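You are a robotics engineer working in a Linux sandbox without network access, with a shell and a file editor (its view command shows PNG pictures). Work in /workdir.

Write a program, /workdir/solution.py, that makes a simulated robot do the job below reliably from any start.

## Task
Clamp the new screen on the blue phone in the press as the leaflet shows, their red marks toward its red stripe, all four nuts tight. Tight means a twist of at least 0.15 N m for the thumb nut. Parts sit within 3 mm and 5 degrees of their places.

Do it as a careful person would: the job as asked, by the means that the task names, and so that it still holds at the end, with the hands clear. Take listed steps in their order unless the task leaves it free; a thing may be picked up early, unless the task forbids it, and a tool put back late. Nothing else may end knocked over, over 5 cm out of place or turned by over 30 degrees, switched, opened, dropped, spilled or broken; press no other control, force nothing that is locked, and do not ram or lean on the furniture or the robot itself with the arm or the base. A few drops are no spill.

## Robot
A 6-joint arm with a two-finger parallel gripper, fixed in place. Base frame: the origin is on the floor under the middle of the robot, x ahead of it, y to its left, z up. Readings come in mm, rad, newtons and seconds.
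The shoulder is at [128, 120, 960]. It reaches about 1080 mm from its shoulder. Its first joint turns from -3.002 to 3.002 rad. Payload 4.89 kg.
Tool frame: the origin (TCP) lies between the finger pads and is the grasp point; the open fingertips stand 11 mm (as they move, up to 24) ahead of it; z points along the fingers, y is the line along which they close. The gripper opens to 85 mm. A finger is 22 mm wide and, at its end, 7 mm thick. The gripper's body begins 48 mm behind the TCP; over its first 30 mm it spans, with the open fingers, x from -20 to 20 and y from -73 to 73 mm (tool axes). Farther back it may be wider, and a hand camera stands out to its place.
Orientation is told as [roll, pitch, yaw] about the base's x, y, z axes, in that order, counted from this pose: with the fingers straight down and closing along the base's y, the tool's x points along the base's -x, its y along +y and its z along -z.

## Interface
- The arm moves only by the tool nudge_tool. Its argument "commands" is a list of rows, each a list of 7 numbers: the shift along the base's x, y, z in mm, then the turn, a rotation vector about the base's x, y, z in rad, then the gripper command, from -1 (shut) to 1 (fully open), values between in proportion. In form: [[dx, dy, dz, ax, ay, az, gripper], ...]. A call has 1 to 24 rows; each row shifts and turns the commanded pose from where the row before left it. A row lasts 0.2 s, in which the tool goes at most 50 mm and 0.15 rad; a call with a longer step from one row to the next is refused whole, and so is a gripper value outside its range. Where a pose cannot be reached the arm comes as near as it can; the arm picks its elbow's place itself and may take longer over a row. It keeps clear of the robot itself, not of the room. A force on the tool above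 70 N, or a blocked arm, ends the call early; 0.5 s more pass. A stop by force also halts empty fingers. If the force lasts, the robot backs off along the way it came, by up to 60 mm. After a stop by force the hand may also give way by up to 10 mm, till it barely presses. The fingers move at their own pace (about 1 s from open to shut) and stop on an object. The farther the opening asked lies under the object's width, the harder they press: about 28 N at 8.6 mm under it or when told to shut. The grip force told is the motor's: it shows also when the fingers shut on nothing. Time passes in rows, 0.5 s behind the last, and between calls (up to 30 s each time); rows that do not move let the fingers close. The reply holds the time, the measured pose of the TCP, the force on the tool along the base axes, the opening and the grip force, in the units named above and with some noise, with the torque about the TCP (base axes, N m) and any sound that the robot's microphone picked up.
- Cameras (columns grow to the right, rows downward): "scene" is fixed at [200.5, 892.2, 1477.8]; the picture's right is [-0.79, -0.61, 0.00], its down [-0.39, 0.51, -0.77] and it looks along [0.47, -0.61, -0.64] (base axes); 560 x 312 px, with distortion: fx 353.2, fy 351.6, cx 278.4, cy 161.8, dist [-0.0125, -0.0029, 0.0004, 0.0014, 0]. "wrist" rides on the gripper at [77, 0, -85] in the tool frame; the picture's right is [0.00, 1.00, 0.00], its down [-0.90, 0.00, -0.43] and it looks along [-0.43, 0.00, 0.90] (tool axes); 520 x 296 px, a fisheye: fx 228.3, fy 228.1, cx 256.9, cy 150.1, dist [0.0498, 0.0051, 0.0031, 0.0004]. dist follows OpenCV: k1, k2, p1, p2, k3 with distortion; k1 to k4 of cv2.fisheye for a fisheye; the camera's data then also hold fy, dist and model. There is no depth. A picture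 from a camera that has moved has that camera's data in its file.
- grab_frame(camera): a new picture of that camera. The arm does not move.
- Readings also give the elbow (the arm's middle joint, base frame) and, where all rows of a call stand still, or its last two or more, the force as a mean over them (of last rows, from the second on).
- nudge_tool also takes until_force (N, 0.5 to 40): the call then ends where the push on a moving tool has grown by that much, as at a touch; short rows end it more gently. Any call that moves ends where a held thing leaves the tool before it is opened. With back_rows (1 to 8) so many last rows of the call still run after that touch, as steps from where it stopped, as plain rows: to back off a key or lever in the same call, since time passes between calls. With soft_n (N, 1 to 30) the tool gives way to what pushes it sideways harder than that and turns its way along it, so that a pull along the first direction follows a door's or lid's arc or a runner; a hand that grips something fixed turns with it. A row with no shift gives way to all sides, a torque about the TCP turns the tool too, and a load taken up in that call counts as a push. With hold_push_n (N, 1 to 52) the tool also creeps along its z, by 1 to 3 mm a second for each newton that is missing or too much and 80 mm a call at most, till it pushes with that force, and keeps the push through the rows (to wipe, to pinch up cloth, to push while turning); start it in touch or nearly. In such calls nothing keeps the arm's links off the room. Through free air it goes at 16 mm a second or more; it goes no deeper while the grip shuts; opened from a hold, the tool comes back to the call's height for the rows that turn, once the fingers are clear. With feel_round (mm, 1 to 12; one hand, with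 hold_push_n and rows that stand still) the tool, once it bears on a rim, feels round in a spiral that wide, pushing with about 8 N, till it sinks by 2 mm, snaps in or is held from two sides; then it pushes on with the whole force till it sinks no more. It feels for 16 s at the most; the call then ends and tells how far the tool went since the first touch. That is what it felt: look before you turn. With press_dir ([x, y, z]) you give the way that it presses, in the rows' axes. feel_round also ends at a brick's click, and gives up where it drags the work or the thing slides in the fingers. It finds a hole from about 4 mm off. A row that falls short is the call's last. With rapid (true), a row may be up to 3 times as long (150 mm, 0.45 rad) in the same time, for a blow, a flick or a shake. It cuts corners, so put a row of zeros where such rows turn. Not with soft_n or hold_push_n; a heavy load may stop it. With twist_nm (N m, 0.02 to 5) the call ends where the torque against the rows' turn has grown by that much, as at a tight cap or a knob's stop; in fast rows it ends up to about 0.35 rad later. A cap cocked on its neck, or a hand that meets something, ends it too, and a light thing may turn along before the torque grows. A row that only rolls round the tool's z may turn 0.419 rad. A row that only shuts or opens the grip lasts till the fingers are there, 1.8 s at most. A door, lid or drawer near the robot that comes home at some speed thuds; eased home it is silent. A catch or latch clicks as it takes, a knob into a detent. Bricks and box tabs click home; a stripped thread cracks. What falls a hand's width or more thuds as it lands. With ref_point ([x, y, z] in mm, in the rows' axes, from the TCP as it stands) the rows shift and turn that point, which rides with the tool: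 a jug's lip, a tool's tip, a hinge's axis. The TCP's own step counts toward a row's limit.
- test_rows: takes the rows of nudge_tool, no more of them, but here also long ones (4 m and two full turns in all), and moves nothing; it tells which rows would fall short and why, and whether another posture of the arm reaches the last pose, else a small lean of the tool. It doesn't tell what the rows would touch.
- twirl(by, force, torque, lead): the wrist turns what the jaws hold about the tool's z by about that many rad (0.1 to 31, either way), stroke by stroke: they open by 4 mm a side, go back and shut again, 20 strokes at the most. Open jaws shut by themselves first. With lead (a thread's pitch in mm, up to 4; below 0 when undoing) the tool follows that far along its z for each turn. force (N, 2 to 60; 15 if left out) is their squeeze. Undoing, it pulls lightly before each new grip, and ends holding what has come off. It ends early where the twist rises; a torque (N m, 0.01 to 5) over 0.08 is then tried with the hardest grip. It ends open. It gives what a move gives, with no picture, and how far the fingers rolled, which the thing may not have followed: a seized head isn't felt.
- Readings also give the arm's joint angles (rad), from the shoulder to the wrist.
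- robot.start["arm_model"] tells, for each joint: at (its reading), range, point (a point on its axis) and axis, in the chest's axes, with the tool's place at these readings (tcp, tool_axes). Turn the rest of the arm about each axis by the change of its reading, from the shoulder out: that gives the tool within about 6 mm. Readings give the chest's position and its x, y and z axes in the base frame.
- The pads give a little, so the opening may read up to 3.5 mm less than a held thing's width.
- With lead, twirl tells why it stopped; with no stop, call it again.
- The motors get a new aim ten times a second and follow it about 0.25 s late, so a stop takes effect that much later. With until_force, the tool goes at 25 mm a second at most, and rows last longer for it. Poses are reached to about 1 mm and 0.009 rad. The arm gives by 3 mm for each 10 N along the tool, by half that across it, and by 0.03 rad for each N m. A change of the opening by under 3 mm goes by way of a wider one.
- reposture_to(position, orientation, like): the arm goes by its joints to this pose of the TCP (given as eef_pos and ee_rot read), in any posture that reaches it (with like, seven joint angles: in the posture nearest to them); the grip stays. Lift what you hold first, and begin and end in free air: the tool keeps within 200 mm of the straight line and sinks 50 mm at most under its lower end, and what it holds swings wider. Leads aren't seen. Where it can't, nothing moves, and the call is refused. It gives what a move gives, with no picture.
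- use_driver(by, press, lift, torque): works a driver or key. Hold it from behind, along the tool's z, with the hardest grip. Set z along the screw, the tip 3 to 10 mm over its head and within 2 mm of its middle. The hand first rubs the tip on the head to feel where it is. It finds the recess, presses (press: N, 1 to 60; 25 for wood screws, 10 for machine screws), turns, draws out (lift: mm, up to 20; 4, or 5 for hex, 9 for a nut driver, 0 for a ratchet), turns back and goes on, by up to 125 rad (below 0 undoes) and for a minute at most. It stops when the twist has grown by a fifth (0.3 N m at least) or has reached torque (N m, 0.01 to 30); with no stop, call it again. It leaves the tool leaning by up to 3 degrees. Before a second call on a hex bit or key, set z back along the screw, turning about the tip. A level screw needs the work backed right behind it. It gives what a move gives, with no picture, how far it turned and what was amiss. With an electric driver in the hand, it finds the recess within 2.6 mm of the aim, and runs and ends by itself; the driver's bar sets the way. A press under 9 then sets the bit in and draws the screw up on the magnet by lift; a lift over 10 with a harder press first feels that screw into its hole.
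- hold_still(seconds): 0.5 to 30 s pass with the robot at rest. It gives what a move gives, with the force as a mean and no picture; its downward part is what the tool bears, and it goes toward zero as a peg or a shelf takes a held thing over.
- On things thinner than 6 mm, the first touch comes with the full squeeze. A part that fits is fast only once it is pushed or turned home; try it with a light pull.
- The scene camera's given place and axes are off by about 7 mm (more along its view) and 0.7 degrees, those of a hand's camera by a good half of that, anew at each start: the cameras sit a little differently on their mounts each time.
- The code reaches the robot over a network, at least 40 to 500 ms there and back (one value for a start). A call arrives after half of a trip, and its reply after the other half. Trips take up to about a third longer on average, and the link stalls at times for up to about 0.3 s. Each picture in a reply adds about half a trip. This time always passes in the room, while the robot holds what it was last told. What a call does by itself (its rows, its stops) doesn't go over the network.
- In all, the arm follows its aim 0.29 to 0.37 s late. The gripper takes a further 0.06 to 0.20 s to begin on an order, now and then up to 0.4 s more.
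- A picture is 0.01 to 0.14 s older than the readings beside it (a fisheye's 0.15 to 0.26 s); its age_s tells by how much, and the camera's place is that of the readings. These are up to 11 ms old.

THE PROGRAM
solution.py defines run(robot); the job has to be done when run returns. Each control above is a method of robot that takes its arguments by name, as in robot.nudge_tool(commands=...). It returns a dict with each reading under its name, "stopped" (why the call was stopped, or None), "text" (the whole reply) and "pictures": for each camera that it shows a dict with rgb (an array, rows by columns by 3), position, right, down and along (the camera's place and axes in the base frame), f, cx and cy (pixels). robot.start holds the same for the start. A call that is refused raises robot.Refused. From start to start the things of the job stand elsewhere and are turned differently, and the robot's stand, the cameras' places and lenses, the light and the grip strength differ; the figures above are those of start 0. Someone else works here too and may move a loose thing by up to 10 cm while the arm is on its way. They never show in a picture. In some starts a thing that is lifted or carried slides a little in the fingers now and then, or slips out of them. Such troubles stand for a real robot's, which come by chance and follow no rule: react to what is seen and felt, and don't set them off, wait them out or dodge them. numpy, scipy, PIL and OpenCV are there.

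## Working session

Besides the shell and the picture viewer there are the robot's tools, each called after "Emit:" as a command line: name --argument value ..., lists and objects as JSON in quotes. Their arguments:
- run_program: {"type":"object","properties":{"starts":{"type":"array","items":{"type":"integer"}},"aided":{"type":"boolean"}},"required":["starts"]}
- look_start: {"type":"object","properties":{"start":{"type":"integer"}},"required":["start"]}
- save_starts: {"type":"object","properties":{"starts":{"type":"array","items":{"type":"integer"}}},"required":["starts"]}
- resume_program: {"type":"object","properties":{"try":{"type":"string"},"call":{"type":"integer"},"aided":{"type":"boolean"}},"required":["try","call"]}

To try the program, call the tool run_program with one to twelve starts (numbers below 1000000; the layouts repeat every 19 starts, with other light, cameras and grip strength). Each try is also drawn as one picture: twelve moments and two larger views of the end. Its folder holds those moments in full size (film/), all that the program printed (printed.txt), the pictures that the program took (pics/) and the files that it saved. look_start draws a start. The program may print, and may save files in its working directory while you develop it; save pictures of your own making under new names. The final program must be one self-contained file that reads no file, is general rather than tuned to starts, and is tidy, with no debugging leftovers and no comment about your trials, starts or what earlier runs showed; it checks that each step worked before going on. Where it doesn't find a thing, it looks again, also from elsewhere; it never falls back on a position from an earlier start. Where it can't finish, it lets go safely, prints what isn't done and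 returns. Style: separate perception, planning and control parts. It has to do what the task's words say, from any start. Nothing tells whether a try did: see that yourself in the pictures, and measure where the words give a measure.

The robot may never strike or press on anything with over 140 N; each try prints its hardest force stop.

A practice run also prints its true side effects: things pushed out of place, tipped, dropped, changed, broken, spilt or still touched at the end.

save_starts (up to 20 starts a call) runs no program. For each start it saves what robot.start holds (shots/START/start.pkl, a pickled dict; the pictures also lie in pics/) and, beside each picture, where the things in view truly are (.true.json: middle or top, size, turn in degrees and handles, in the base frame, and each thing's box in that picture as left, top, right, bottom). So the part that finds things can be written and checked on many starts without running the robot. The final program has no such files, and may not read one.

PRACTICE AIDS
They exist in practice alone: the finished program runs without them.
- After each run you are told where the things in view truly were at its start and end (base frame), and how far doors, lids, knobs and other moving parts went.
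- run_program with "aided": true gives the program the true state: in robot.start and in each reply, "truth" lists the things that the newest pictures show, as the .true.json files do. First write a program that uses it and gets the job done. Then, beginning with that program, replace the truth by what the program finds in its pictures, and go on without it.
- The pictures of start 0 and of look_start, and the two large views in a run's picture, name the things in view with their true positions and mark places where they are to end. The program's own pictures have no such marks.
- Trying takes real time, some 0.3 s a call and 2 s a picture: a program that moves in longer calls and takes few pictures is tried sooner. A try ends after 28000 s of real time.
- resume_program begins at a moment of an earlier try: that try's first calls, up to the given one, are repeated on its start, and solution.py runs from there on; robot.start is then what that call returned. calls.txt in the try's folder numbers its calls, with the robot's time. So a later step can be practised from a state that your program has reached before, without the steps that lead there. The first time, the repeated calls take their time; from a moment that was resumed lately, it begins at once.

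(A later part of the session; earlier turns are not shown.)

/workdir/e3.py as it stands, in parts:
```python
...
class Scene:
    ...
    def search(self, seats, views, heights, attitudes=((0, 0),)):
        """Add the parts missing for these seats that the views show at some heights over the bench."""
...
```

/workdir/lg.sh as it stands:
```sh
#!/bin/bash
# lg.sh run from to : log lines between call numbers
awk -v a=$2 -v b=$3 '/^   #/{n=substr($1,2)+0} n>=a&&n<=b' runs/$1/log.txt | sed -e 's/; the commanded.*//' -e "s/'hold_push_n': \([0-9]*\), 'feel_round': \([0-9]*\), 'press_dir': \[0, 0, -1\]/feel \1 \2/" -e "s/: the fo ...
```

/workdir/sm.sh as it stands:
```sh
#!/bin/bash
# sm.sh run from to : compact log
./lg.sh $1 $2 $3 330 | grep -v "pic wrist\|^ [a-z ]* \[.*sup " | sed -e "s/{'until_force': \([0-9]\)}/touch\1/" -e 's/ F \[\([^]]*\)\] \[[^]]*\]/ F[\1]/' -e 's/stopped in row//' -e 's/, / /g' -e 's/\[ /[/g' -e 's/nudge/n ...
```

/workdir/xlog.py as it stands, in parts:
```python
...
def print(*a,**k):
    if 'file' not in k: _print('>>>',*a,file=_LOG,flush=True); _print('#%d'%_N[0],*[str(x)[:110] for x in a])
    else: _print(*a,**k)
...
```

```bash
cd /workdir && cat > t23.py <<'EOF'
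import re,glob,sys,numpy as np
np.set_printoptions(suppress=True,linewidth=200,precision=1)
def pose(l):
    m=re.search(r' t [\d.]+ \[(.*?)\] \[(.*?)\] F \[(.*?)\] \[(.*?)\]',l); return np.array(m[1].split(','),float),np.array(m[2].split(),float),np.array(m[3].split(','),float),np.array(m[4].split(','),float)
for f in sorted(sum([glob.glob(f'runs/{r}_*/log.txt') for r in sys.argv[1:]],[])):
    L=open(f).read().split('\n')
    for i,l in enumerate(L):
        if 'feel_round' in l:
            nxt=[x for x in L[i+1:i+8] if ' nudge' in x or ' twirl' in x][:3]
            if any('twirl' in x or 'feel_round' in x for x in nxt) or len(nxt)<3: continue
            ins=[x for x in L[i+1:i+3] if x.startswith('INSERT')]
            if not ins: continue
            b=pose(L[i-1]); p=pose(l); q=[pose(x) for x in nxt]
            went=re.search(r"first touch': (\[.*?\])",l)
            print(f.split('/')[1][4:],ins[0].split('miss')[0][7:].ljust(20),'feel',p[0]-b[0],p[1]-b[1],'F',p[2],'went',went and went[1],'| open',(q[0][0]-p[0])[:2],'up',(q[2][0]-p[0])[:2],(q[2][1]-p[1]),(re.search('STOP.*',l) or [''])[0][:50])
EOF
python3 t23.py 014 017 | cut -c1-200
```

```text
start41 True corner stop     feel [ 0.   0.2 -7.2] [-0.1 -0.3  0.4] F [ 1.5 -0.8  7. ] went [-0.1, 0.2, -0.1] | open [ 0.1 -0.1] up [-1.8  1.9] [0.1 0.4 0. ] 
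start41 True corner stop     feel [ 0.3 -0.1 -7.1] [-0.5 -0.3  0.8] F [ 0.8 -0.7  7.2] went [0.5, -0.2, -0.1] | open [-0.2 -0.2] up [ 2.1 -3.4] [0. 0. 0.] 
start41 True new screen      feel [ 1.3  0.7 -0.6] [-0.3 -0.2 -0.5] F [-0.5  0.1  7.1] went [1.5, 0.9, -0.4] | open [ 0.  -0.1] up [ 0.6 -0.3] [0.  0.  0.5] 
start41 True rubber pad      feel [-1.4  0.9 -4.8] [-1.  -1.   0.8] F [ 0.4 -0.9  6.8] went [-2.1, 0.8, 0.3] | open [ 0.3 -0.2] up [-1.6  0.4] [0.1 0.6 0.6] 
start41 True pressure plate  feel [ 0.8 -2.5 -3.3] [ 0.3 -0.2  0.2] F [0.1 0.3 5.9] went [0.6, -2.2, -0.3] | open [0.  0.5] up [-0.1 -6. ] [-0.6  0.2 -0.4] 
start41 True clamp bar       feel [-0.1 -1.7 -0.8] [0.3 0.9 0.3] F [ 0.6 -0.8  7. ] went [0.2, -1.7, -0.3] | open [0. 0.] up [ 0.7 -0.7] [0. 0. 0.] STOP stopped in row 4: it sank and bears again, or
start41 True washer          feel [ 2.7  0.2 -8.8] [-1.1 -0.4 -0.2] F [-0.1 -0.9  7.1] went [2.7, 0.1, -8.6] | open [0.  0.5] up [ 0.6 -0.7] [0. 0. 0.] STOP stopped in row 4: it sank and bears again, 
start41 True washer          feel [ 2.4 -0.8 -6.3] [-0.6 -0.1  0. ] F [ 0.5 -0.7  6.8] went [2.3, -0.6, -6.1] | open [-0.2  0.4] up [0.6 0. ] [0. 0. 0.] STOP stopped in row 4: it sank and bears again,
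start42 True corner stop     feel [-0.9 -0.7 -7.1] [ 0.6 -0.9  0.4] F [-0.5 -1.9  6.8] went [-0.7, -0.8, 0.1] | open [ 0.2 -0.1] up [ 0.7 -0.6] [0. 0. 0.] STOP stopped in row 4: it sank and bears agai
start42 True corner stop     feel [ 1.1 -0.3 -9.7] [-0.3 -1.3  0.9] F [-0.1 -0.4  6.8] went [-0.1, 0.1, 0.1] | open [0. 0.] up [-0.3  2.3] [0. 0. 0.] STOP stopped in row 4: it sank and bears again, or
start42 True corner stop     feel [ 0.5  0.3 -6.8] [-0.3  0.2 -0.3] F [ 0.3 -0.7  7.2] went [0.7, 0.1, 0.2] | open [ 0.1 -0.1] up [0.5 0. ] [0.1 0.  0. ] STOP stopped in row 4: it sank and bears again
start42 True blue phone      feel [ -2.1  -1.4 -15.8] [-0.3  0.1 -0.5] F [ 0.2 -0.3  6. ] went [-1.9, -0.9, -0.3] | open [0.2 0.1] up [-0.2 -0.8] [ 0.  -0.1  0. ] 
start42 True new screen      feel [ 2.   1.4 -0.5] [-0.5  0.3 -0.3] F [-0.1 -0.5  7.5] went [1.6, 1.3, -0.1] | open [0. 1.] up [0.8 0.5] [ 0.  -0.1  0.1] STOP stopped in row 4: it sank and bears again
start42 True rubber pad      feel [ 0.3 -0.9 -5.4] [-0.5 -0.3 -0.7] F [ 0.  -0.5  6.9] went [-0.4, -1.4, -0.2] | open [-0.1 -0.1] up [ 0.6 -1.2] [0.  0.  0.1] 
start42 True clamp bar       feel [ -1.4  -0.7 -17.2] [-0.4 -0.8 -0.7] F [-1.1 -0.2  5.7] went [-1.4, -0.8, 0.3] | open [0. 0.] up [ 0.4 -0.3] [-0.1  0.   0. ] STOP stopped in row 4: it sank and bears
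start42 True washer          feel [ 1.5 -0.5 -1.8] [1.1 1.1 2.6] F [ 0.5 -0.4  7.3] went [1.4, -0.3, -1.0] | open [ 0.  -0.1] up [ 0.8 -1.2] [-0.6 -0.3  0. ] 
start42 True washer          feel [-1.  -0.4 -8.7] [-0.1 -0.2  0.1] F [-2.1 -0.4  6.6] went [-0.9, -0.6, -8.6] | open [0.  0.3] up [0.7 0.4] [-0.1  0.  -0.1] STOP stopped in row 4: it sank and bears a
start43 True corner stop     feel [ 0.5  0.4 -6.2] [-0.2 -0.2 -0.1] F [-0.6 -0.4  7. ] went [0.5, 0.4, 0.0] | open [-0.1  0.1] up [-0.5  1. ] [0.4 0.3 0. ] 
start43 True corner stop     feel [-0.2  1.3 -3.6] [-0.8 -0.4  0.8] F [-0.8  1.3  7.5] went [0.0, 1.4, -2.5] | open [0. 0.] up [-0.2 -0.3] [0. 0. 0.] STOP stopped in row 4: it sank and bears again, or
start43 True new screen      feel [ 1.3 -0.4 -0.5] [ 0.2 -0.2  1.5] F [-0.5  0.3  7.2] went [1.6, -0.3, -0.2] | open [-0.2 -0.1] up [1.1 2.7] [ 0.2 -0.5  2.4] 
start43 True rubber pad      feel [ 0.6  0.4 -6.4] [ 0.2 -1.2 -0.6] F [0.3 0.2 5.3] went [0.0, 0.3, -5.2] | open [-0.1  0. ] up [0.2 0.2] [0.1 0.  0. ] STOP stopped in row 4: it sank and bears again, 
start43 True washer          feel [ 1.4  0.  -5.7] [ 0.2 -0.2 -0.2] F [ 1.5 -0.1  6.7] went [1.8, 0.2, -5.3] | open [-0.1 -0.1] up [ 0.3 -0.7] [ 0.  -0.1  0. ] STOP stopped in row 4: it sank and bears
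start44 True clamp bar       feel [ -1.5  -1.2 -18. ] [ 0.2  0.5 -0.5] F [-1.4 -0.6  5.5] went [-1.4, -1.2, -0.5] | open [0. 0.] up [ 0.3 -0.2] [ 0.1 -0.1  0.1] STOP stopped in row 4: it sank and bear
start44 True washer          feel [ 0.4 -0.2 -7.6] [ 0.6 -0.7  0.1] F [ 1.5 -0.1  5.1] went [0.5, -0.2, -7.5] | open [ 0.1 -0.4] up [0.  0.4] [ 0.  -0.1  0. ] STOP stopped in row 4: it sank and bears 
start45 True corner stop     feel [ 0.7  0.7 -7.2] [-0.2  0.4 -0.5] F [ 0.9 -1.1  6.7] went [0.8, 0.0, 0.2] | open [0. 0.] up [0.5 0.4] [ 0.  -0.1  0. ] STOP stopped in row 4: it sank and bears again,
start45 True corner stop     feel [ 0.1  0.1 -8.7] [-0.5 -1.5  0.4] F [1.1 0.2 6.8] went [-0.6, 0.8, -0.3] | open [ 0.1 -0.2] up [-4.9  4. ] [ 0.5  0.9 -0.1] 
start45 True corner stop     feel [-0.2 -0.1 -7.7] [ 0.1 -1.2  0.4] F [ 0.2 -0.2  7. ] went [0.0, -0.1, -0.1] | open [-0.2  0. ] up [ 0.5 -1.2] [ 0.1 -0.1  0. ] 
start45 True new screen      feel [ 0.1  2.1 -0.3] [-0.6 -0.3 -0.1] F [-1.3  0.1  7.5] went [0.1, 1.9, 0.0] | open [0.2 0.4] up [0.1 0.1] [0. 0. 0.] STOP stopped in row 4: it sank and bears again, or
start45 True washer          feel [ 0.5  0.4 -7.9] [ 0.5 -1.  -1.6] F [ 0.2 -0.7  7.5] went [0.6, 0.5, -0.5] | open [ 0.2 -0.4] up [0. 1.] [ 0.  -0.1  0. ] STOP stopped in row 4: it sank and bears aga
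start46 True corner stop     feel [ 0.6  0.7 -6.9] [-0.5  0.   0.3] F [-1.   0.2  7.2] went [0.5, 0.8, 0.1] | open [-0.1  0.2] up [ 1.4 -0.4] [0.  0.1 0. ] STOP stopped in row 4: it sank and bears aga
start46 True new screen      feel [ 0.7  1.9 -0.1] [-0.4 -0.1 -0.2] F [-0.7  0.2  7.5] went [0.7, 2.0, 0.1] | open [0. 0.] up [-1.1  0.7] [0. 0. 0.] STOP stopped in row 4: it sank and bears again, or
start46 True rubber pad      feel [ 0.5  0.2 -6.5] [-0.5 -1.5 -0.7] F [1.1 0.1 5.9] went [0.7, 0.4, -5.7] | open [ 0.  -0.1] up [0.6 0.9] [0. 0. 0.] STOP stopped in row 4: it sank and bears again, or
start46 True washer          feel [ 1.7 -0.7 -1.8] [1.8 1.3 3.1] F [-0.1 -0.3  7.3] went [1.9, -0.7, -1.4] | open [-0.1  0. ] up [ 0.5 -2.5] [-0.4 -0.1  0.1] 
start47 True corner stop     feel [-0.2 -0.3 -3. ] [ 0.5  0.2 -0.6] F [-0.2  0.7  7.4] went [0.2, -0.2, 0.1] | open [0. 0.] up [ 0.4 -0.3] [0.1 0.  0. ] STOP stopped in row 4: it sank and bears again,
start47 True corner stop     feel [ 0.7  0.5 -7. ] [0.  0.1 0.1] F [2.2 0.5 6.8] went [0.7, 0.5, 0.2] | open [0. 0.] up [0.3 0.1] [ 0.   0.1 -0.1] STOP stopped in row 4: it sank and bears again, or
start47 True corner stop     feel [ 1.   0.6 -7. ] [-0.1  0.9 -0.1] F [0.9 0.2 7.2] went [0.9, 0.6, 0.0] | open [0.8 0.3] up [0.3 0.4] [-0.1  0.   0. ] STOP stopped in row 4: it sank and bears again, 
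start47 True new screen      feel [ 0.3  2.  -0.1] [-0.5 -0.4 -0.2] F [-0.7  0.1  7.3] went [0.2, 2.1, 0.0] | open [0. 0.] up [-0.4  0.7] [0. 0. 0.] STOP stopped in row 4: it sank and bears again, or
start47 True rubber pad      feel [ 0.1  0.1 -7.4] [-0.1 -0.4  0.2] F [-0.4  0.9  6.6] went [0.6, 0.7, -6.6] | open [0. 0.] up [0.9 0.2] [0.1 0.  0. ] STOP stopped in row 4: it sank and bears again, o
start47 True washer          feel [ 0.4  0.4 -7.5] [-0.5 -0.5 -0.2] F [1.2 1.1 5.3] went [0.1, 0.5, -7.2] | open [0.  0.2] up [-0.2 -0.4] [0. 0. 0.] STOP stopped in row 4: it sank and bears again, or
start47 True washer          feel [-1.2  0.  -8. ] [ 0.9 -1.2  0.5] F [-1.   0.2  6.4] went [-1.2, -0.5, -0.4] | open [ 0.  -0.3] up [-0.6 -0.9] [ 0.  -0.1  0. ] STOP stopped in row 4: it sank and bea
start47 True washer          feel [-1.   1.7 -7.9] [-0.1 -1.1 -1.1] F [-1.1 -0.1  7.8] went [-0.2, 1.4, -0.2] | open [ 0.1 -0.3] up [1.4 0.1] [0.1 0.  0.1] STOP stopped in row 4: it sank and bears aga
start48 True corner stop     feel [ 0.3  0.  -7.4] [-0.2  0.   0. ] F [-1.4  1.9  5.5] went [-0.1, 0.2, -8.0] | open [0. 0.] up [-1.   0.9] [-0.1  0.   0. ] STOP stopped in row 4: it sank and bears ag
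start49 True corner stop     feel [ 0.8  0.  -7.2] [-0.4  0.8 -0.1] F [ 0.8 -1.5  6.8] went [0.8, 0.1, -0.1] | open [0.2 0.4] up [0.2 1.3] [0. 0. 0.] STOP stopped in row 4: it sank and bears again, or
start49 True corner stop     feel [ 0.  -1.1 -6.7] [ 0.9 -0.3  0.1] F [ 1.  -1.7  6.2] went [-0.1, -0.9, 0.1] | open [0.  0.1] up [0.6 0.6] [0. 0. 0.] STOP stopped in row 4: it sank and bears again, o
start49 True blue phone      feel [  0.4  -0.4 -14.8] [-0.3 -0.2 -1.7] F [-0.3 -0.3  6.1] went [0.4, -0.7, 0.0] | open [-0.1  0.1] up [-1.4 -0.7] [ 0.   0.  -1.8] 
start49 True new screen      feel [ 1.6  1.4 -0.4] [-0.4 -0.1 -0.2] F [-0.3 -0.2  7.5] went [1.5, 1.2, 0.0] | open [0.8 0.5] up [-0.5  1.1] [0. 0. 0.] STOP stopped in row 4: it sank and bears again, o
start49 True rubber pad      feel [ 1.8  0.3 -6.7] [-0.5 -1.  -0.7] F [-0.9  0.2  7.2] went [0.8, 0.5, -4.4] | open [0. 0.] up [-0.2  1.2] [ 0.  -0.1  0. ] STOP stopped in row 4: it sank and bears aga
start49 True pressure plate  feel [-1.6 -4.1 -1.6] [ 0.2  0.5 -0.6] F [-0.4 -1.3  6.2] went [-1.2, -3.7, -1.1] | open [0.2 0.1] up [-0.3 -1.4] [ 0.  -0.1  0. ] STOP stopped in row 4: it sank and bears
start49 True clamp bar       feel [ 0.   0.  -1.8] [ 0.  -0.4  0. ] F [0.8 0.8 6.6] went [0.1, 0.1, -1.3] | open [-0.2 -0.1] up [ 1.  -0.5] [ 0.4  0.3 -0.6] 
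start49 True washer          feel [ 0.4 -0.4 -7.9] [-0.8  0.5 -0.1] F [ 0.  -1.1  5.7] went [0.3, 0.2, -7.3] | open [0.  0.5] up [0.3 0.9] [0.1 0.  0. ] STOP stopped in row 4: it sank and bears again,
start49 True washer          feel [ 1.9  0.2 -3.6] [0.3 0.8 0.5] F [ 0.4 -0.8  7.7] went [1.6, 0.0, -3.2] | open [0.5 0. ] up [ 1.2 -0.2] [ 0.1  0.  -0.3] STOP stopped in row 4: it sank and bears agai
start49 True washer          feel [ 1.2  0.4 -6.3] [-1.9  0.1 -0.1] F [0.6 0.3 7.5] went [1.4, 1.0, -5.4] | open [0.3 0.3] up [0.4 0.4] [0. 0. 0.] STOP stopped in row 4: it sank and bears again, or
start49 True washer          feel [-1.4 -0.9 -1.6] [0.  1.4 1.8] F [-0.5 -0.3  7.2] went [-1.6, -0.7, -1.1] | open [-0.1 -0.3] up [-0.5 -1.2] [ 0.1  0.  -0.1] 
start50 True corner stop     feel [ 0.6  0.8 -7.2] [-0.5  0.   0. ] F [0.7 2.1 6.9] went [0.6, 0.8, 0.1] | open [0.2 0.3] up [0.  0.4] [0. 0. 0.] STOP stopped in row 4: it sank and bears again, or
start50 True corner stop     feel [ 0.3  0.9 -9.3] [-0.6 -2.2  0.4] F [0.7 0.3 6.8] went [-0.6, 0.8, -0.1] | open [0.3 0.5] up [-0.2 -0.1] [0. 0. 0.] STOP stopped in row 4: it sank and bears again, or
start50 True blue phone      feel [  0.4  -0.2 -15.3] [-0.1  0.3 -0.8] F [-0.1 -0.   6.5] went [0.2, 0.1, 0.0] | open [-0.2  0. ] up [-0.1 -0.2] [ 0.  -0.1  0.5] 
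start50 True new screen      feel [-0.9 -1.1 -0.3] [ 1.6 -0.5 -2.6] F [-0.5  0.5  7. ] went [-1.0, -1.1, -0.3] | open [0.3 0.3] up [-2.2 -1.9] [-0.1  0.8 -2.1] 
start50 True rubber pad      feel [ 0.4  1.4 -4.8] [0.4 0.5 0.4] F [-0.2 -0.4  7.1] went [-0.1, 1.4, -0.2] | open [ 0.  -0.1] up [-0.9  0.6] [ 0.   0.  -0.1] 
start50 True washer          feel [ 1.3 -0.4 -6. ] [0.6 0.2 0. ] F [1.9 0.7 5.7] went [1.2, -0.5, -5.6] | open [-0.1  0. ] up [-0.5  0.1] [0. 0. 0.] STOP stopped in row 4: it sank and bears again, or
start50 True washer          feel [ 1.7  1.  -2.1] [-1.5  1.7  3.4] F [-0.2  0.1  7.1] went [1.9, 0.6, -1.3] | open [-0.3  0. ] up [ 5.4 -0.6] [ 0.1 -1.1  0.1] 
start51 True corner stop     feel [ 0.4  0.3 -7.3] [-0.1  0.1  0.1] F [ 1.3 -0.3  6.8] went [0.6, 0.5, 0.1] | open [-0.2  0.1] up [0.4 0.3] [0. 0. 0.] STOP stopped in row 4: it sank and bears again, o
start51 True new screen      feel [ 2.  -0.6 -6.1] [0.  0.2 1.2] F [-0.4  0.1  7. ] went [1.6, -0.3, -0.6] | open [-0.3 -0.1] up [-0.4  2.7] [0.3 0.4 1.5] 
start51 True rubber pad      feel [ 1.4  1.4 -6.2] [-0.1 -0.2 -0.3] F [-1.  -0.   6.8] went [1.0, 1.2, 0.0] | open [0.7 0.6] up [0.  0.3] [0. 0. 0.] STOP stopped in row 4: it sank and bears again, or
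start51 True clamp bar       feel [-1.   0.1 -2.1] [ 1.1 -0.2  0.1] F [-0.5  1.   6.8] went [-1.2, 0.0, -1.1] | open [0. 0.] up [-0.5 -0.1] [0. 0. 0.] STOP stopped in row 4: it sank and bears again, o
start52 True corner stop     feel [-0.5  0.3 -7.4] [-0.2  0.4 -0.1] F [-2.7  1.1  5.6] went [-0.4, 0.1, -7.0] | open [-0.1  0. ] up [ 1.  -0.3] [ 0.  -0.1  0. ] STOP stopped in row 4: it sank and bear
start52 True corner stop     feel [ 0.1  1.6 -9.8] [ 0.1 -0.3  0. ] F [-0.6  0.9  5.6] went [0.2, 1.4, -9.9] | open [0. 0.] up [-0.5  0. ] [ 0.  -0.1  0. ] STOP stopped in row 4: it sank and bears aga
start52 True corner stop     feel [-0.1  0.9 -7.2] [-0.5 -0.4 -0.3] F [-0.1  1.2  6.8] went [0.1, 0.8, -0.1] | open [0.7 0.8] up [0.4 0.3] [0. 0. 0.] STOP stopped in row 4: it sank and bears again, or
start52 True blue phone      feel [ -1.6   1.3 -15.1] [ 0.4 -0.2 -0.6] F [-0.2  1.5  5.3] went [-1.8, 1.1, -0.5] | open [ 0.  -0.1] up [-1.6  2. ] [0. 0. 0.] STOP stopped in row 4: it sank and bears a
start52 True new screen      feel [ 0.8  0.6 -7.8] [ 1.9 -0.1 -0.1] F [-0.2  0.9  5.6] went [0.5, 0.3, -6.9] | open [-0.1  0. ] up [0.5 0.8] [0. 0. 0.] STOP stopped in row 4: it sank and bears again, 
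start52 True clamp bar       feel [  0.1   0.9 -18.2] [ 0.2 -0.4 -0.1] F [-0.5  1.1  3.8] went [-0.1, 0.4, -18.3] | open [-0.1  0. ] up [-0.4  0.7] [0. 0. 0.] STOP stopped in row 4: it sank and bears 
start52 True washer          feel [ 2.  -0.6 -9.8] [ 1.  -1.2  0.1] F [0.4 0.2 6.4] went [2.1, -0.7, -9.6] | open [0.  0.4] up [ 0.8 -0.3] [0. 0. 0.] STOP stopped in row 4: it sank and bears again, or
start52 True washer          feel [ 2.3  0.2 -7.9] [-0.2 -0.9  0.4] F [ 0.5 -0.1  6.8] went [2.0, 1.0, -7.6] | open [ 0.5 -0.2] up [0.5 0.7] [ 0.   0.  -0.1] STOP stopped in row 4: it sank and bears a
start61 True corner stop     feel [ 0.3  0.7 -8.6] [-0.2 -0.7 -0.1] F [0.4 1.4 5.2] went [0.1, 0.5, -7.7] | open [0. 0.] up [-0.2 -0.2] [0. 0. 0.] STOP stopped in row 4: it sank and bears again, or
start61 True corner stop     feel [ 0.5  0.9 -6.7] [-0.1  0.1  0.4] F [1.6 0.9 6.5] went [0.8, 0.6, 0.2] | open [0.6 0.7] up [0.1 0.5] [ 0.  -0.1  0. ] STOP stopped in row 4: it sank and bears again, 
start61 True new screen      feel [ 1.1  1.9 -0.1] [-0.9 -0.2 -0.3] F [-0.1  0.1  7.6] went [1.1, 1.8, 0.0] | open [0.6 1. ] up [0.6 0.3] [ 0.  -0.1  0. ] STOP stopped in row 4: it sank and bears agai
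start61 True rubber pad      feel [-1.5 -0.6 -5.1] [ 2.6 -0.4  0. ] F [ 0.  -0.3  7.2] went [-1.6, -0.4, -4.8] | open [ 0.  -0.1] up [-0.6  0. ] [ 0.   0.  -0.1] STOP stopped in row 4: it sank and bea
start61 True washer          feel [ 0.6 -0.1 -7.8] [ 0.3 -0.4  0. ] F [0.2 1.1 5.5] went [0.6, 0.1, -7.5] | open [ 0.1 -0.1] up [-0.3  0. ] [0.1 0.  0. ] STOP stopped in row 4: it sank and bears again
start61 True washer          feel [-2.1  0.9 -9.9] [-1.4  0.   1.2] F [-0.2  0.7  6.9] went [-2.0, 0.6, -1.0] | open [0.  0.1] up [-4.5 -0.8] [-0.1  0.6  0. ] 
start62 True corner stop     feel [ 1.8 -0.2 -9.9] [ 0.3 -0.8  0.6] F [ 0.  -0.8  5.7] went [1.3, -0.2, -9.9] | open [0. 0.] up [1.7 1.6] [0. 0. 0.] STOP stopped in row 4: it sank and bears again, or
start62 True corner stop     feel [ 0.4 -1.4 -8.5] [ 0.5 -0.5  0.4] F [ 1.5 -0.6  6.4] went [-0.3, -0.8, 0.0] | open [0. 0.] up [-0.4 -0.9] [-0.1 -0.1  0. ] STOP stopped in row 4: it sank and bears ag
start62 True corner stop     feel [ 2.4 -1.6 -7.9] [ 0.2 -1.2 -0.2] F [ 0.7 -0.8  7. ] went [1.7, -2.2, -7.6] | open [0. 0.] up [0.4 1.3] [0. 0. 0.] STOP stopped in row 4: it sank and bears again, or
start62 True new screen      feel [1.1 2.  0.3] [-0.5 -0.2 -0.3] F [ 0.3 -0.2  7.5] went [1.1, 1.8, 0.2] | open [-0.3 -0.1] up [ 0.3 -0.8] [0.1 0.  0. ] STOP stopped in row 4: it sank and bears again,
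start62 True clamp bar       feel [  0.9   1.6 -14.5] [-0.1 -0.1  0.1] F [-0.6  3.   5.3] went [0.5, 1.4, -0.2] | open [-0.1 -0.1] up [0.1 0.8] [0. 0. 0.] STOP stopped in row 4: it sank and bears agai
start62 True washer          feel [-2.2  0.1 -7.7] [-1.8 -1.3 -1.7] F [ 0.8 -0.3  7.1] went [-1.6, 1.0, -1.1] | open [ 0.  -0.5] up [-6.5  6.7] [ 0.8  0.8 -0.1] 
start62 True washer          feel [ 0.7  1.2 -1.6] [-1.5  0.1  0.9] F [0.2 0.1 7.2] went [0.7, 1.1, -1.3] | open [-0.3  0.1] up [ 1.1 -2.8] [ 0.1 -0.1  0. ] 
start62 True washer          feel [-0.9 -0.5 -7.5] [ 0.9 -0.9  0.9] F [ 0.1 -1.1  7.3] went [-0.8, -0.5, -0.8] | open [ 0.1 -0.3] up [-5.2  3. ] [0.5 0.9 0.5] 
start63 True corner stop     feel [-0.1 -1.  -6.9] [ 0.8 -0.6 -0.3] F [ 0.4 -1.9  6.2] went [-0.1, -0.9, 0.1] | open [0. 0.] up [-0.8 -0.3] [0. 0. 0.] STOP stopped in row 4: it sank and bears again, o
start63 True corner stop     feel [ 0.2 -0.4 -8. ] [-0.2 -0.1  0. ] F [ 0.1 -2.   5.2] went [0.1, -0.1, -7.5] | open [-0.1  0. ] up [0.3 0.2] [0. 0. 0.] STOP stopped in row 4: it sank and bears again,
start63 True corner stop     feel [ 0.1 -0.9 -7.2] [ 0.9 -0.5  0.6] F [ 1.  -2.6  6.2] went [-0.1, -0.9, 0.1] | open [0. 0.] up [-0.5 -1. ] [0. 0. 0.] STOP stopped in row 4: it sank and bears again, o
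start63 True corner stop     feel [-0.1 -0.9 -7. ] [ 0.6  0.  -0.2] F [ 1.2 -1.5  7. ] went [0.0, -0.8, -0.2] | open [0. 0.] up [-0.3 -0.1] [0. 0. 0.] STOP stopped in row 4: it sank and bears again, o
start63 True blue phone      feel [ -0.4  -1.6 -14.8] [ 0.2  0.  -0.7] F [-0.3 -0.8  5.3] went [-1.1, -1.5, 0.2] | open [-0.9 -0.5] up [-0.7  0.9] [ 0.  -0.1  0.1] STOP stopped in row 4: it sank and b
start63 True new screen      feel [ 1.2 -0.6 -5.5] [ 0.1  0.2 -0.2] F [-0.5 -0.2  6.9] went [1.8, -0.1, -0.5] | open [-0.2  0.3] up [-0.9  0.4] [-0.1 -0.1  0.1] 
start63 True rubber pad      feel [ 1.  -2.4 -5.5] [-0.9  0.4  1.2] F [-0.4  0.3  6.8] went [1.1, -2.1, -0.8] | open [-0.2  0.5] up [-0.1 -4. ] [-0.1  0.1  0.5] 
start63 True washer          feel [-3.6 -1.5 -4.7] [ 0.4 -1.1  2.8] F [ 0.5 -0.7  6.7] went [-3.6, -1.3, -0.5] | open [0. 0.] up [-3.  -0.5] [-0.2  0.4  0. ] 
start63 True washer          feel [ 0.  -0.4 -7.1] [-0.5 -0.4  0.1] F [-1.5 -1.2  5.9] went [-0.2, 0.1, -6.6] | open [0.  0.2] up [0.1 0.2] [0. 0. 0.] STOP stopped in row 4: it sank and bears again, o
start63 True washer          feel [ 0.6 -0.8 -7.8] [0.3 0.1 0.2] F [-0.5 -1.8  5.4] went [0.2, -0.3, -7.1] | open [-0.1  0.1] up [ 0.3 -0.7] [0. 0. 0.] STOP stopped in row 4: it sank and bears again, 
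start64 True corner stop     feel [ 0.2  0.3 -8.1] [ 0.1 -0.6 -0.2] F [1.  0.1 7. ] went [0.1, 0.2, 0.0] | open [0. 0.] up [1.7 1.4] [ 0.1 -0.2  0. ] 
start64 True corner stop     feel [ 0.5 -0.2 -8. ] [-0.1  0.4  0. ] F [ 0.9 -0.   5.3] went [0.1, 0.0, -7.2] | open [0.1 0. ] up [ 1.1 -0.6] [ 0.  -0.1  0. ] STOP stopped in row 4: it sank and bears a
start64 True rubber pad      feel [ 2.1 -0.2 -1.8] [-0.2 -0.1 -0.8] F [-0.2 -1.   7.5] went [2.0, -0.4, 0.4] | open [1.1 0.2] up [ 0.5 -2.1] [ 0.  -0.1  0. ] STOP stopped in row 4: it sank and bears a
start64 True clamp bar       feel [ -0.3   1.5 -19.7] [-0.1  1.   0.4] F [-0.5  0.5  6.2] went [0.2, 0.3, -0.9] | open [-0.1  0.1] up [ 1.5 -3. ] [-0.5 -0.1  0.5] 
start64 True clamp bar       feel [  0.2   1.5 -18.9] [0.7 1.3 1.1] F [-0.8  0.1  6.4] went [0.9, 1.2, -2.1] | open [-0.1  0. ] up [0.9 0.4] [-0.5 -0.2  0.5] 
start64 True washer          feel [ 1.5 -0.2 -5.9] [-0.2  0.6 -0.5] F [ 1.2 -2.2  7.1] went [1.4, 0.1, -0.2] | open [ 0.1 -0.3] up [-0.1  0. ] [-0.1 -0.1  0. ] STOP stopped in row 4: it sank and bears
start64 True washer          feel [ 1.7  0.1 -1. ] [-2.   1.3 -2.9] F [-0.6  0.9  7.4] went [1.5, 0.3, -0.7] | open [-0.1  0.2] up [ 3.  -2.2] [0. 0. 0.] 
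start64 True washer          feel [-0.4 -1.3 -0.1] [ 0.3 -0.5 -0.8] F [ 0.2 -1.3  7. ] went [-0.5, -1.2, 0.3] | open [-0.2  0.1] up [ 0. -1.] [ 0.1 -0.1  0. ] STOP stopped in row 4: it sank and bears 
start64 True washer          feel [-1.2 -1.  -1.2] [ 0.7 -1.   0.7] F [ 0.4 -0.5  6.8] went [-1.3, -1.2, -0.9] | open [0.  0.1] up [-1.7  0.6] [-0.1  0.5  0. ] 
start65 True corner stop     feel [ 0.1  0.9 -7.2] [-0.3  0.1 -0.2] F [-1.3  1.7  7.2] went [0.6, 0.8, 0.1] | open [0.6 0.8] up [0.  0.7] [0. 0. 0.] STOP stopped in row 4: it sank and bears again, or
start65 True blue phone      feel [-1.1 -0.7 -5.1] [ 0.2  0.8 -1.8] F [-0.6 -0.2  6.4] went [-1.3, -0.6, 0.0] | open [0.  0.3] up [ 3.7 -5.9] [ 0.   0.  -0.7] 
start65 True new screen      feel [ 1.2  1.4 -0.7] [-0.7  0.2  0. ] F [-0.4 -1.2  7.4] went [1.3, 0.4, 0.0] | open [0.4 1.1] up [-0.4  1.6] [0. 0. 0.] STOP stopped in row 4: it sank and bears again, o
start65 True rubber pad      feel [ 1.7  1.  -5.7] [ 0.1  2.  -0.1] F [-0.5  0.8  7.2] went [0.6, 1.1, -2.9] | open [0.4 1. ] up [ 1.5 -0.3] [0. 0. 0.] STOP stopped in row 4: it sank and bears again, 
start65 True washer          feel [-0.5  1.9 -7.7] [-0.7 -0.6 -0.5] F [-1.2  0.1  7.3] went [0.0, 1.4, -1.4] | open [0.3 0.3] up [1.4 0.8] [0. 0. 0.] STOP stopped in row 4: it sank and bears again, or
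start65 True washer          feel [ 3.   1.7 -8.5] [-0.9 -0.5  0.3] F [-1.1  0.2  7.2] went [3.0, 1.6, -8.3] | open [ 0.  -0.1] up [0.9 0.6] [0.1 0.  0. ] STOP stopped in row 4: it sank and bears agai
start66 True corner stop     feel [-0.2 -1.4 -7.8] [ 1.  -1.1  0.3] F [ 0.9 -0.7  6.9] went [-0.5, -1.0, -0.2] | open [ 0.  -0.1] up [ 0.7 -1.3] [ 0.  -0.1  0. ] STOP stopped in row 4: it sank and bea
start66 True corner stop     feel [-1.1 -1.  -7.9] [ 0.6  0.5 -0.3] F [-1.3 -1.   6.7] went [-0.6, -0.7, 0.1] | open [0. 0.] up [-0.6 -0.4] [0. 0. 0.] STOP stopped in row 4: it sank and bears again, o
start66 True blue phone      feel [  0.4  -0.4 -15.6] [-0.8  0.9  0.4] F [ 0.3 -0.3  5.9] went [0.5, 0.0, 0.2] | open [-0.2 -0.1] up [0.  2.3] [0.1 0.  0.4] 
start66 True new screen      feel [ 0.3 -1.3 -0.1] [ 0.4 -0.3 -2.2] F [-1.2 -0.8  6.8] went [0.1, -1.4, 0.1] | open [ 3.1 -4.1] up [ 3.1 -4.6] [-0.3  0.3 -2.5] 
start66 True rubber pad      feel [ 0.9  1.8 -7. ] [-2.4 -1.3  0.4] F [ 0.5 -0.3  7.5] went [0.2, 1.7, -5.6] | open [0.3 1. ] up [0.8 0.6] [0. 0. 0.] STOP stopped in row 4: it sank and bears again, or
start67 True corner stop     feel [ 0.4  0.4 -4.6] [-0.5  0.1  0.5] F [ 0.4 -0.8  7.3] went [0.3, 0.6, 0.0] | open [0.  0.1] up [-0.3  3.4] [ 0.5 -0.3  0.1] 
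start67 True blue phone      feel [-1.4  0.3 -1.7] [ 0.2 -0.2  1.5] F [-0.2  0.1  6.2] went [-2.0, 0.3, -0.1] | open [0.2 0. ] up [-0.4 -1. ] [0.  0.  1.2] 
start67 True new screen      feel [-1.  -0.8 -1. ] [ 1.5  0.2 -1.4] F [-0.   0.4  7.2] went [-1.1, -1.0, -0.6] | open [ 0.2 -0.1] up [-2.8  0.3] [-0.2  0.4 -1.2] 
start67 True rubber pad      feel [ 0.9  1.8 -3.2] [-0.6  0.2 -0.6] F [ 0.1 -0.6  7.2] went [0.9, 1.8, -0.1] | open [0.4 1.1] up [0. 0.] [0. 0. 0.] STOP stopped in row 4: it sank and bears again, or
start67 True clamp bar       feel [ -1.7   0.  -16.6] [0.6 0.2 0. ] F [-0.7  0.6  5.8] went [-1.4, -0.1, 0.4] | open [0. 0.] up [0.7 0.4] [0. 0. 0.] STOP stopped in row 4: it sank and bears again, or
start67 True clamp bar       feel [ -2.5  -1.7 -19.4] [1.9 0.2 1.9] F [ 1.5 -0.2  6.2] went [-1.7, -1.3, -2.2] | open [0.5 0.2] up [-5.4  3.5] [-0.9  0.   1.2] 
start67 True clamp bar       feel [ -1.6  -1.6 -17. ] [ 0.8  0.5 -0.7] F [-0.8 -0.2  5.4] went [-1.3, -1.2, 0.4] | open [-0.1  0. ] up [-0.1  0. ] [0. 0. 0.] STOP stopped in row 4: it sank and bears a
start67 True washer          feel [-1.5  0.6 -6.8] [ 0.  -0.9 -0.5] F [-0.6  1.2  6.7] went [-1.0, -0.8, 0.8] | open [-0.2  0.4] up [0.4 0.8] [0. 0. 0.] STOP stopped in row 4: it sank and bears again,
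start67 True washer          feel [-2.5  0.  -7.6] [ 1.  -0.5 -0.9] F [ 0.1 -0.5  6.9] went [-2.9, -0.3, -0.3] | open [0.1 0. ] up [-1.  -0.8] [-0.4  0.2  0. ] 
start67 True washer          feel [ 0.3  0.8 -1.3] [-2.4 -1.1 -1. ] F [-0.7 -0.8  7.9] went [0.5, 0.8, -0.9] | open [0.6 1.4] up [1.4 0.8] [ 0.   0.1 -0.1] STOP stopped in row 4: it sank and bears aga
start68 True corner stop     feel [ 0.5  0.2 -6.9] [-0.3  0.5 -0.9] F [-0.3 -0.9  7.2] went [0.6, 0.1, 0.2] | open [0.9 0.3] up [0.3 0.3] [0. 0. 0.] STOP stopped in row 4: it sank and bears again, or
start68 True corner stop     feel [ 0.3  0.3 -6.7] [-0.2  0.1  0.1] F [ 1.  -0.3  6.7] went [0.6, 0.1, 0.1] | open [0. 0.] up [1.  0.1] [0. 0. 0.] STOP stopped in row 4: it sank and bears again, or
start68 True corner stop     feel [-0.2 -1.1 -7. ] [ 0.5 -0.9  0.1] F [ 0.8 -2.   6.4] went [-0.4, -0.8, 0.1] | open [0. 0.] up [-0.3 -0.3] [0. 0. 0.] STOP stopped in row 4: it sank and bears again, o
start68 True blue phone      feel [ -0.3  -0.5 -15.5] [ 0.1 -0.1 -0.9] F [ 0.3 -0.1  5.8] went [-0.3, -0.9, -0.1] | open [0.  0.2] up [ 1.6 -3.2] [-0.1  0.1 -0.3] 
start68 True new screen      feel [0.6 1.5 0. ] [-0.4 -0.2 -0.2] F [-1.1 -0.3  7.6] went [0.6, 1.4, 0.0] | open [1.  0.3] up [0.6 0.3] [0.1 0.  0. ] STOP stopped in row 4: it sank and bears again, or
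start68 True rubber pad      feel [-1.5 -1.8 -1.3] [ 0.2 -0.5  0. ] F [-0.6 -0.2  7. ] went [-1.8, -1.9, 0.4] | open [0.  0.1] up [-0.2  0.1] [0. 0. 0.] STOP stopped in row 4: it sank and bears again,
start68 True washer          feel [-0.7  0.  -7.1] [-0.3 -0.3 -0.1] F [-0.7 -1.7  6.2] went [-0.3, -0.5, -7.5] | open [0.1 0.7] up [ 0.2 -0.3] [ 0.  -0.1  0. ] STOP stopped in row 4: it sank and bears
start68 True washer          feel [ 0.4 -0.7 -7.5] [0.8 0.4 0.2] F [-0.7 -3.   6.5] went [0.5, -0.8, -7.3] | open [-0.1 -0.3] up [-0.5 -0.1] [0. 0. 0.] STOP stopped in row 4: it sank and bears again, 
start69 True corner stop     feel [ 0.5  0.  -6.9] [-0.2  0.6  0.4] F [ 0.5 -1.8  6.8] went [0.7, 0.0, 0.2] | open [-0.1  0.1] up [0.4 0.5] [0. 0. 0.] STOP stopped in row 4: it sank and bears again, o
start69 True corner stop     feel [ 0.  -0.2 -7.4] [ 0.2 -0.1  0. ] F [ 0.8 -1.8  6. ] went [0.2, -0.3, -7.6] | open [0. 0.] up [-1.2 -0.3] [0. 0. 0.] STOP stopped in row 4: it sank and bears again, o
start69 True blue phone      feel [ -0.8   0.9 -15.5] [-0.4  0.2  0.4] F [-0.3  0.2  6.2] went [-0.7, 0.9, 0.0] | open [-0.1 -0.2] up [-0.9  2.4] [0. 0. 0.] 
start69 True new screen      feel [ 1.4 -0.4 -0.4] [-0.3  0.  -0.4] F [-0.6 -0.8  7.5] went [1.2, -0.4, 0.3] | open [0.9 0.4] up [0.1 0.5] [0. 0. 0.] STOP stopped in row 4: it sank and bears again, or
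start69 True rubber pad      feel [ 0.1  0.6 -4.7] [-0.6 -0.1  0.6] F [0.3 0.1 6.9] went [0.1, 0.6, -0.3] | open [-0.1 -0.2] up [0.  1.5] [0.3 0.2 1. ] 
start69 True washer          feel [-0.7 -0.5 -8.2] [-0.9 -1.  -3. ] F [ 0.7 -0.3  7.3] went [-1.0, -0.8, -0.3] | open [0.1 0.3] up [-0.4 -2.8] [ 0.1  0.  -0.1] 
start69 True washer          feel [ 0.4 -2.1 -8.8] [ 3.  -0.8  1.4] F [ 0.4 -0.3  6.8] went [0.2, -1.7, -1.6] | open [-0.4 -0.2] up [-0.7 -1.4] [-0.5 -0.2  0. ] 
start70 True corner stop     feel [ 0.7 -0.1 -7.7] [-0.1  0.2  0. ] F [ 1.  -1.4  6.8] went [0.7, 0.2, 0.2] | open [-0.1  0. ] up [0.5 0.8] [0.  0.1 0. ] STOP stopped in row 4: it sank and bears again
start70 True corner stop     feel [-0.4  0.7 -7.8] [-0.9 -1.1 -0.2] F [ 1.9 -0.8  6.9] went [-0.5, 0.4, -0.1] | open [ 0.  -0.1] up [-5.8  2.7] [0.4 0.9 0. ] 
start70 True new screen      feel [ 1.8 -0.3 -0.5] [-0.4  0.2  0.5] F [-0.1 -0.2  7. ] went [1.8, -0.2, -0.1] | open [ 0.  -0.1] up [-0.6  1.1] [0.7 0.2 1.3] 
start70 True rubber pad      feel [-1.3 -1.3 -4.4] [ 0.6 -0.8 -1.2] F [0.6 0.1 6.9] went [-1.5, -1.2, 0.0] | open [0. 0.] up [0.3 0.3] [0. 0. 0.] STOP stopped in row 4: it sank and bears again, or
start71 True corner stop     feel [-0.9  0.6 -7.1] [-0.2 -2.3 -0.6] F [-0.2  0.7  7.3] went [-0.7, 0.6, -0.1] | open [0. 0.] up [-0.2 -0.3] [0. 0. 0.] STOP stopped in row 4: it sank and bears again, o
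start71 True corner stop     feel [-0.4  1.2 -6.2] [-1.9 -0.8  1.6] F [-1.1  0.4  7. ] went [-0.4, 1.2, 0.2] | open [0. 0.] up [-0.2  0. ] [ 0.  -0.1  0. ] STOP stopped in row 4: it sank and bears aga
start71 True corner stop     feel [ 0.7  1.  -3. ] [-0.6  0.1  0. ] F [0.1 1.2 7.4] went [0.7, 1.1, 0.2] | open [0.3 0.5] up [0.1 0.1] [0. 0. 0.] STOP stopped in row 4: it sank and bears again, or
start71 True clamp bar       feel [ -1.7  -0.8 -16.9] [ 0.4 -0.1 -0.1] F [-1.4 -0.4  5.6] went [-1.6, -0.7, 0.4] | open [0. 0.] up [-0.3 -0.2] [0. 0. 0.] STOP stopped in row 4: it sank and bears again
start71 True washer          feel [-0.9 -0.2 -6.7] [ 1.2 -2.1 -0.5] F [-0.4 -0.2  7.6] went [-1.1, -0.2, -0.6] | open [0. 0.] up [-0.1 -0.1] [0.1 0.  0. ] STOP stopped in row 4: it sank and bears agai
start71 True washer          feel [-0.1  0.5 -4.6] [-1.4 -1.  -0.5] F [0.6 0.3 7.5] went [-0.6, 0.2, -0.6] | open [0.2 0. ] up [-1.9 -4.3] [-0.4  0.3 -0.5] 
start71 True washer          feel [-1.3  0.2 -7.7] [ 0.1 -0.8  0. ] F [-1.4  2.   6.5] went [-1.2, 0.3, -0.1] | open [ 0.  -0.3] up [0.  0.7] [0. 0. 0.] STOP stopped in row 4: it sank and bears again,
start71 True washer          feel [-0.4  1.3 -8.2] [-1.6  0.   0.2] F [0.2 0.2 6.8] went [-0.6, 1.0, -1.2] | open [-0.2 -0.5] up [ 0.2 -1. ] [-0.1  0.1  0. ] 
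start72 True corner stop     feel [ 0.1  0.9 -8.5] [-0.2 -0.6  0.5] F [0.2 1.2 5.5] went [0.0, 0.5, -7.6] | open [0. 0.] up [-0.6 -1. ] [0. 0. 0.] STOP stopped in row 4: it sank and bears again, or
start72 True corner stop     feel [  1.6   0.6 -10.1] [ 0.2 -0.4  0. ] F [-0.3 -1.2  6.1] went [1.6, 0.2, -10.0] | open [0. 0.] up [0.5 0.3] [0.1 0.  0. ] STOP stopped in row 4: it sank and bears agai
start72 True new screen      feel [1.3 1.2 0. ] [-0.1  0.1 -0.3] F [-0.3 -0.2  7.4] went [1.0, 1.4, 0.2] | open [0.1 0.1] up [ 0.8 -0.8] [ 0.  -0.1  0. ] STOP stopped in row 4: it sank and bears again
start72 True washer          feel [ 1.5  0.1 -7.4] [0.1 0.5 1.5] F [ 0.1 -0.9  7.2] went [0.9, 0.2, -0.5] | open [-0.1  0.3] up [2.8 1.3] [-0.3 -0.5  0. ] 
```

```bash
cd /workdir && cat > t24.py <<'EOF'
import re,glob,sys,numpy as np
np.set_printoptions(suppress=True,linewidth=200,precision=1)
def pose(l):
    m=re.search(r' t [\d.]+ \[(.*?)\] \[(.*?)\] F \[(.*?)\] \[(.*?)\]',l); return np.array(m[1].split(','),float),np.array(m[2].split(),float)
R={True:[],False:[]}
for f in sorted(sum([glob.glob(f'runs/{r}_*/log.txt') for r in sys.argv[1:]],[])):
    L=open(f).read().split('\n')
    for i,l in enumerate(L):
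        if 'feel_round' in l and L[i+1].startswith('INSERT True thumb'):
            nxt=[x for x in L[i+1:i+8] if ' nudge' in x or ' twirl' in x][:3]
            b,p,q=pose(L[i-1]),pose(l),pose(nxt[0]); m=np.array(re.search(r'miss \[(.*?)\]',L[i+1])[1].split(),float)
            R['STOP' in l].append([np.linalg.norm((p[0]-b[0])[:2]),(p[0]-b[0])[2],np.linalg.norm((q[0]-p[0])[:2]),np.linalg.norm(m[:2]),m[2]])
for k,a in R.items():
    a=np.array(a); print('stopped' if k else 'timed out',len(a),'cols: feel xy, feel z, twirl xy, miss xy, miss z'); len(a) and print(np.percentile(a,[0,10,50,90,100],axis=0))
EOF
python3 t24.py 014 017; grep -n "FALLEN\|PLAN\|TRACK" runs/017_start67/log.txt | sed -n '/^70[0-9]/,+4p' | cut -c1-190; ./sm.sh 017_start65 668 676 170; ./sm.sh 017_start65 752 769 170
```

```text
stopped 82 cols: feel xy, feel z, twirl xy, miss xy, miss z
[[ 0.1 -1.2  0.1  0.1  3.8]
 [ 0.2 -0.7  0.3  0.4  4.3]
 [ 0.3 -0.2  0.8  0.7  4.7]
 [ 0.8 -0.1  1.8  1.3  5.3]
 [ 2.7  0.1  2.6  1.6  5.5]]
timed out 2 cols: feel xy, feel z, twirl xy, miss xy, miss z
[[ 1.3 -3.5  1.4  1.3  1.6]
 [ 1.3 -3.2  1.5  1.3  1.9]
 [ 1.3 -2.2  1.8  1.3  2.7]
 [ 1.4 -1.2  2.1  1.3  3.6]
 [ 1.4 -0.9  2.2  1.3  3.8]]
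704:PLAN ('clamp bar [777.2  158.75 739.82] rpy [  0.     0.   -89.94] sup 0.88 seen 1.00', 'grasp', array([ 0.  ,  0.  , 24.02]), array([  0.  ,   0.  , -89.94]), 'w', 20, 'cost 0', 'seat',
708:TRACK FAILED clamp bar [777.2  158.75 739.82] rpy [  0.     0.   -89.94] sup 0.88 seen 1.00
735:FALLEN 110 clamp bar [831.68  81.8  739.82] rpy [ 0.    0.   92.89] sup 0.98r | clamp bar [847.63 243.72 750.84] rpy [39.15 -0.16 89.79] sup 0.63 | clamp bar [851.42 161.95 747.58] rpy [
744:FALLEN 15 clamp bar [831.39  81.8  739.82] rpy [ 0.    0.   92.89] sup 0.91r
764:PLAN ('clamp bar [831.39  81.8  739.82] rpy [ 0.    0.   92.89] sup 0.91 seen 1.00', 'grasp', array([-14.93,   0.  ,  25.18]), array([  0.  ,   7.  , -87.11]), 'w', 20, 'cost 19', 'seat'
 #668 n1 t 1387.8 [735.8 170.6 797.0] [0. 0 -0.52] F[-0.5 0.8 0.2] gap 34.3 0.1 
 #669 n4 touch6 t 1389.6 [735.5 171.2 776.1] [0. 0 -0.52] F[0.7 -0.1 0.1] gap 34.3 0.1 
SETTLE [736.54 169.89 775.69] [0. 0 -0.05]
 #670 n1 t 1390.7 [735.4 171.2 776.1] [0. 0 -0.52] F[-0.27 -0.1 -0.47] gap 34.3 0.1 
 #671 n1 t 1391.8 [736.5 169.9 775.3] [0. 0 0.] F[0.2 -0.2 -0.8] gap 34.3 0.0 
 #672 n4 touch4 t 1393.6 [736.7 168.8 767.5] [0. 0 0.] F[-0.8 0.6 0.1] gap 34.3 0.1 
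 #673 n1 t 1395.1 [736.8 168.9 767.8] [0. 0 0.] F[0.16 0.13 0.17] gap 25.1 21.9 
 #674 n3 {'until_force': 20} t 1396.7 [735.6 169.2 784.1] [0.11 0 0. ] F[0.3 -0.5 0.2] gap 12.1 0.0 
 #675 n1 t 1398.4 [735.6 169.2 784.2] [0. 0 0.] F[-0.08 -0.06 -0.01] gap 34.4 0.1 
>>> Looking again: the thumb nut isn't in the fingers
 #676 n5 t 1400.3 [736.3 170.6 809.6] [0. 0 0.] F[-0.3 -0.7 -0.1] gap 34.4 0.0 
 #752 n4 t 1638.8 [789.0 352.3 839.0] [-1.32 -0.23 -115.05] F[-0.7 0.3 1.2] gap 34.4 0.0 
 #753 n2 t 1640.2 [789.6 351.7 865.4] [-1.32 -0.23 -115.05] F[0.8 0.2 -0.2] gap 34.4 0.0 
VERIFY thumb nut [788.22 351.82 787.92] rpy [0. 0 0.06] sup 0.95 seen 1.00 moved [0.05 -0.29 0 ] 0.0
PLAN ('thumb nut [930.84 357.02 739.92] rpy [0. 0 -0.29] sup 0.82 seen 1.00' 'grasp' ([-1.35 0  30.64]) ([0.  -13.  -0.29]) 'w' 26 'cost 17' 'seat' ([-30. -48. 36.]))
 #756 n19 t 1656.2 [929.0 356.3 817.0] [0. -13.29 -0.23] F[0.4 -0.1 -0.4] gap 34.4 0.0 
TRACK thumb nut [931. 356.82 739.92] rpy [0. 0 -0.29] sup 0.84 seen 1.00 moved [0.16 -0.2 0 ] 0.0
 #759 n1 t 1659.0 [927.9 355.4 799.5] [0. -13.41 -0.23] F[-0.8 0.9 0.7] gap 34.4 0.1 
 #760 n4 touch6 t 1660.7 [928.3 355.9 778.8] [0. -13.41 -0.23] F[0.0 -0.5 -0.4] gap 34.4 0.0 
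SETTLE [929.65 356.83 777.56] [0. -13. -0.29]
 #761 n1 t 1661.9 [928.3 355.9 778.7] [0. -13.41 -0.23] F[0.06 -0.23 0.06] gap 34.4 0.0 
 #762 n1 t 1663.0 [929.6 356.8 778.4] [0.11 -12.89 -0.29] F[-1.0 0.4 0.3] gap 34.4 0.2 
 #763 n1 t 1664.1 [929.5 356.7 777.5] [0.11 -12.89 -0.29] F[0.8 -0.1 -0.3] gap 34.4 0.2 
 #764 n4 touch4 t 1665.9 [929.7 356.4 770.6] [0.11 -12.89 -0.29] F[-0.1 -0.9 -0.3] gap 34.4 0.0 
 #765 n1 t 1667.4 [929.8 356.4 770.9] [-0.4 -12.78 -0.23] F[0.31 -0.09 0.33] gap 25.2 21.4 
 #766 n3 {'until_force': 20} t 1669.0 [929.9 357.6 785.7] [-0.4 -12.72 -0.17] F[0.0 -0.6 0.3] gap 25.2 21.3 
INSERT False thumb nut miss [142.99 101.14 -33.16] [-0.39 0.28 -0.32]
ASIDE (([698.45 189.21 770.85]) ([0. -13. 0.]) 'left 0')
 #767 n2 t 1671.3 [930.1 357.0 810.8] [-0.4 -12.78 -0.17] F[-0.4 0.8 -0.5] gap 11.6 0.0 
 #768 n1 t 1672.9 [930.1 357.1 810.8] [-0.4 -12.72 -0.23] F[-0.14 0.24 -0.32] gap 34.5 0.1 
>>> Looking again: the thumb nut isn't in the fingers
 #769 n1 t 1674.0 [929.7 357.1 815.7] [-0.4 -12.83 -0.23] F[0.5 -0.3 0.2] gap 34.5 0.0 
```

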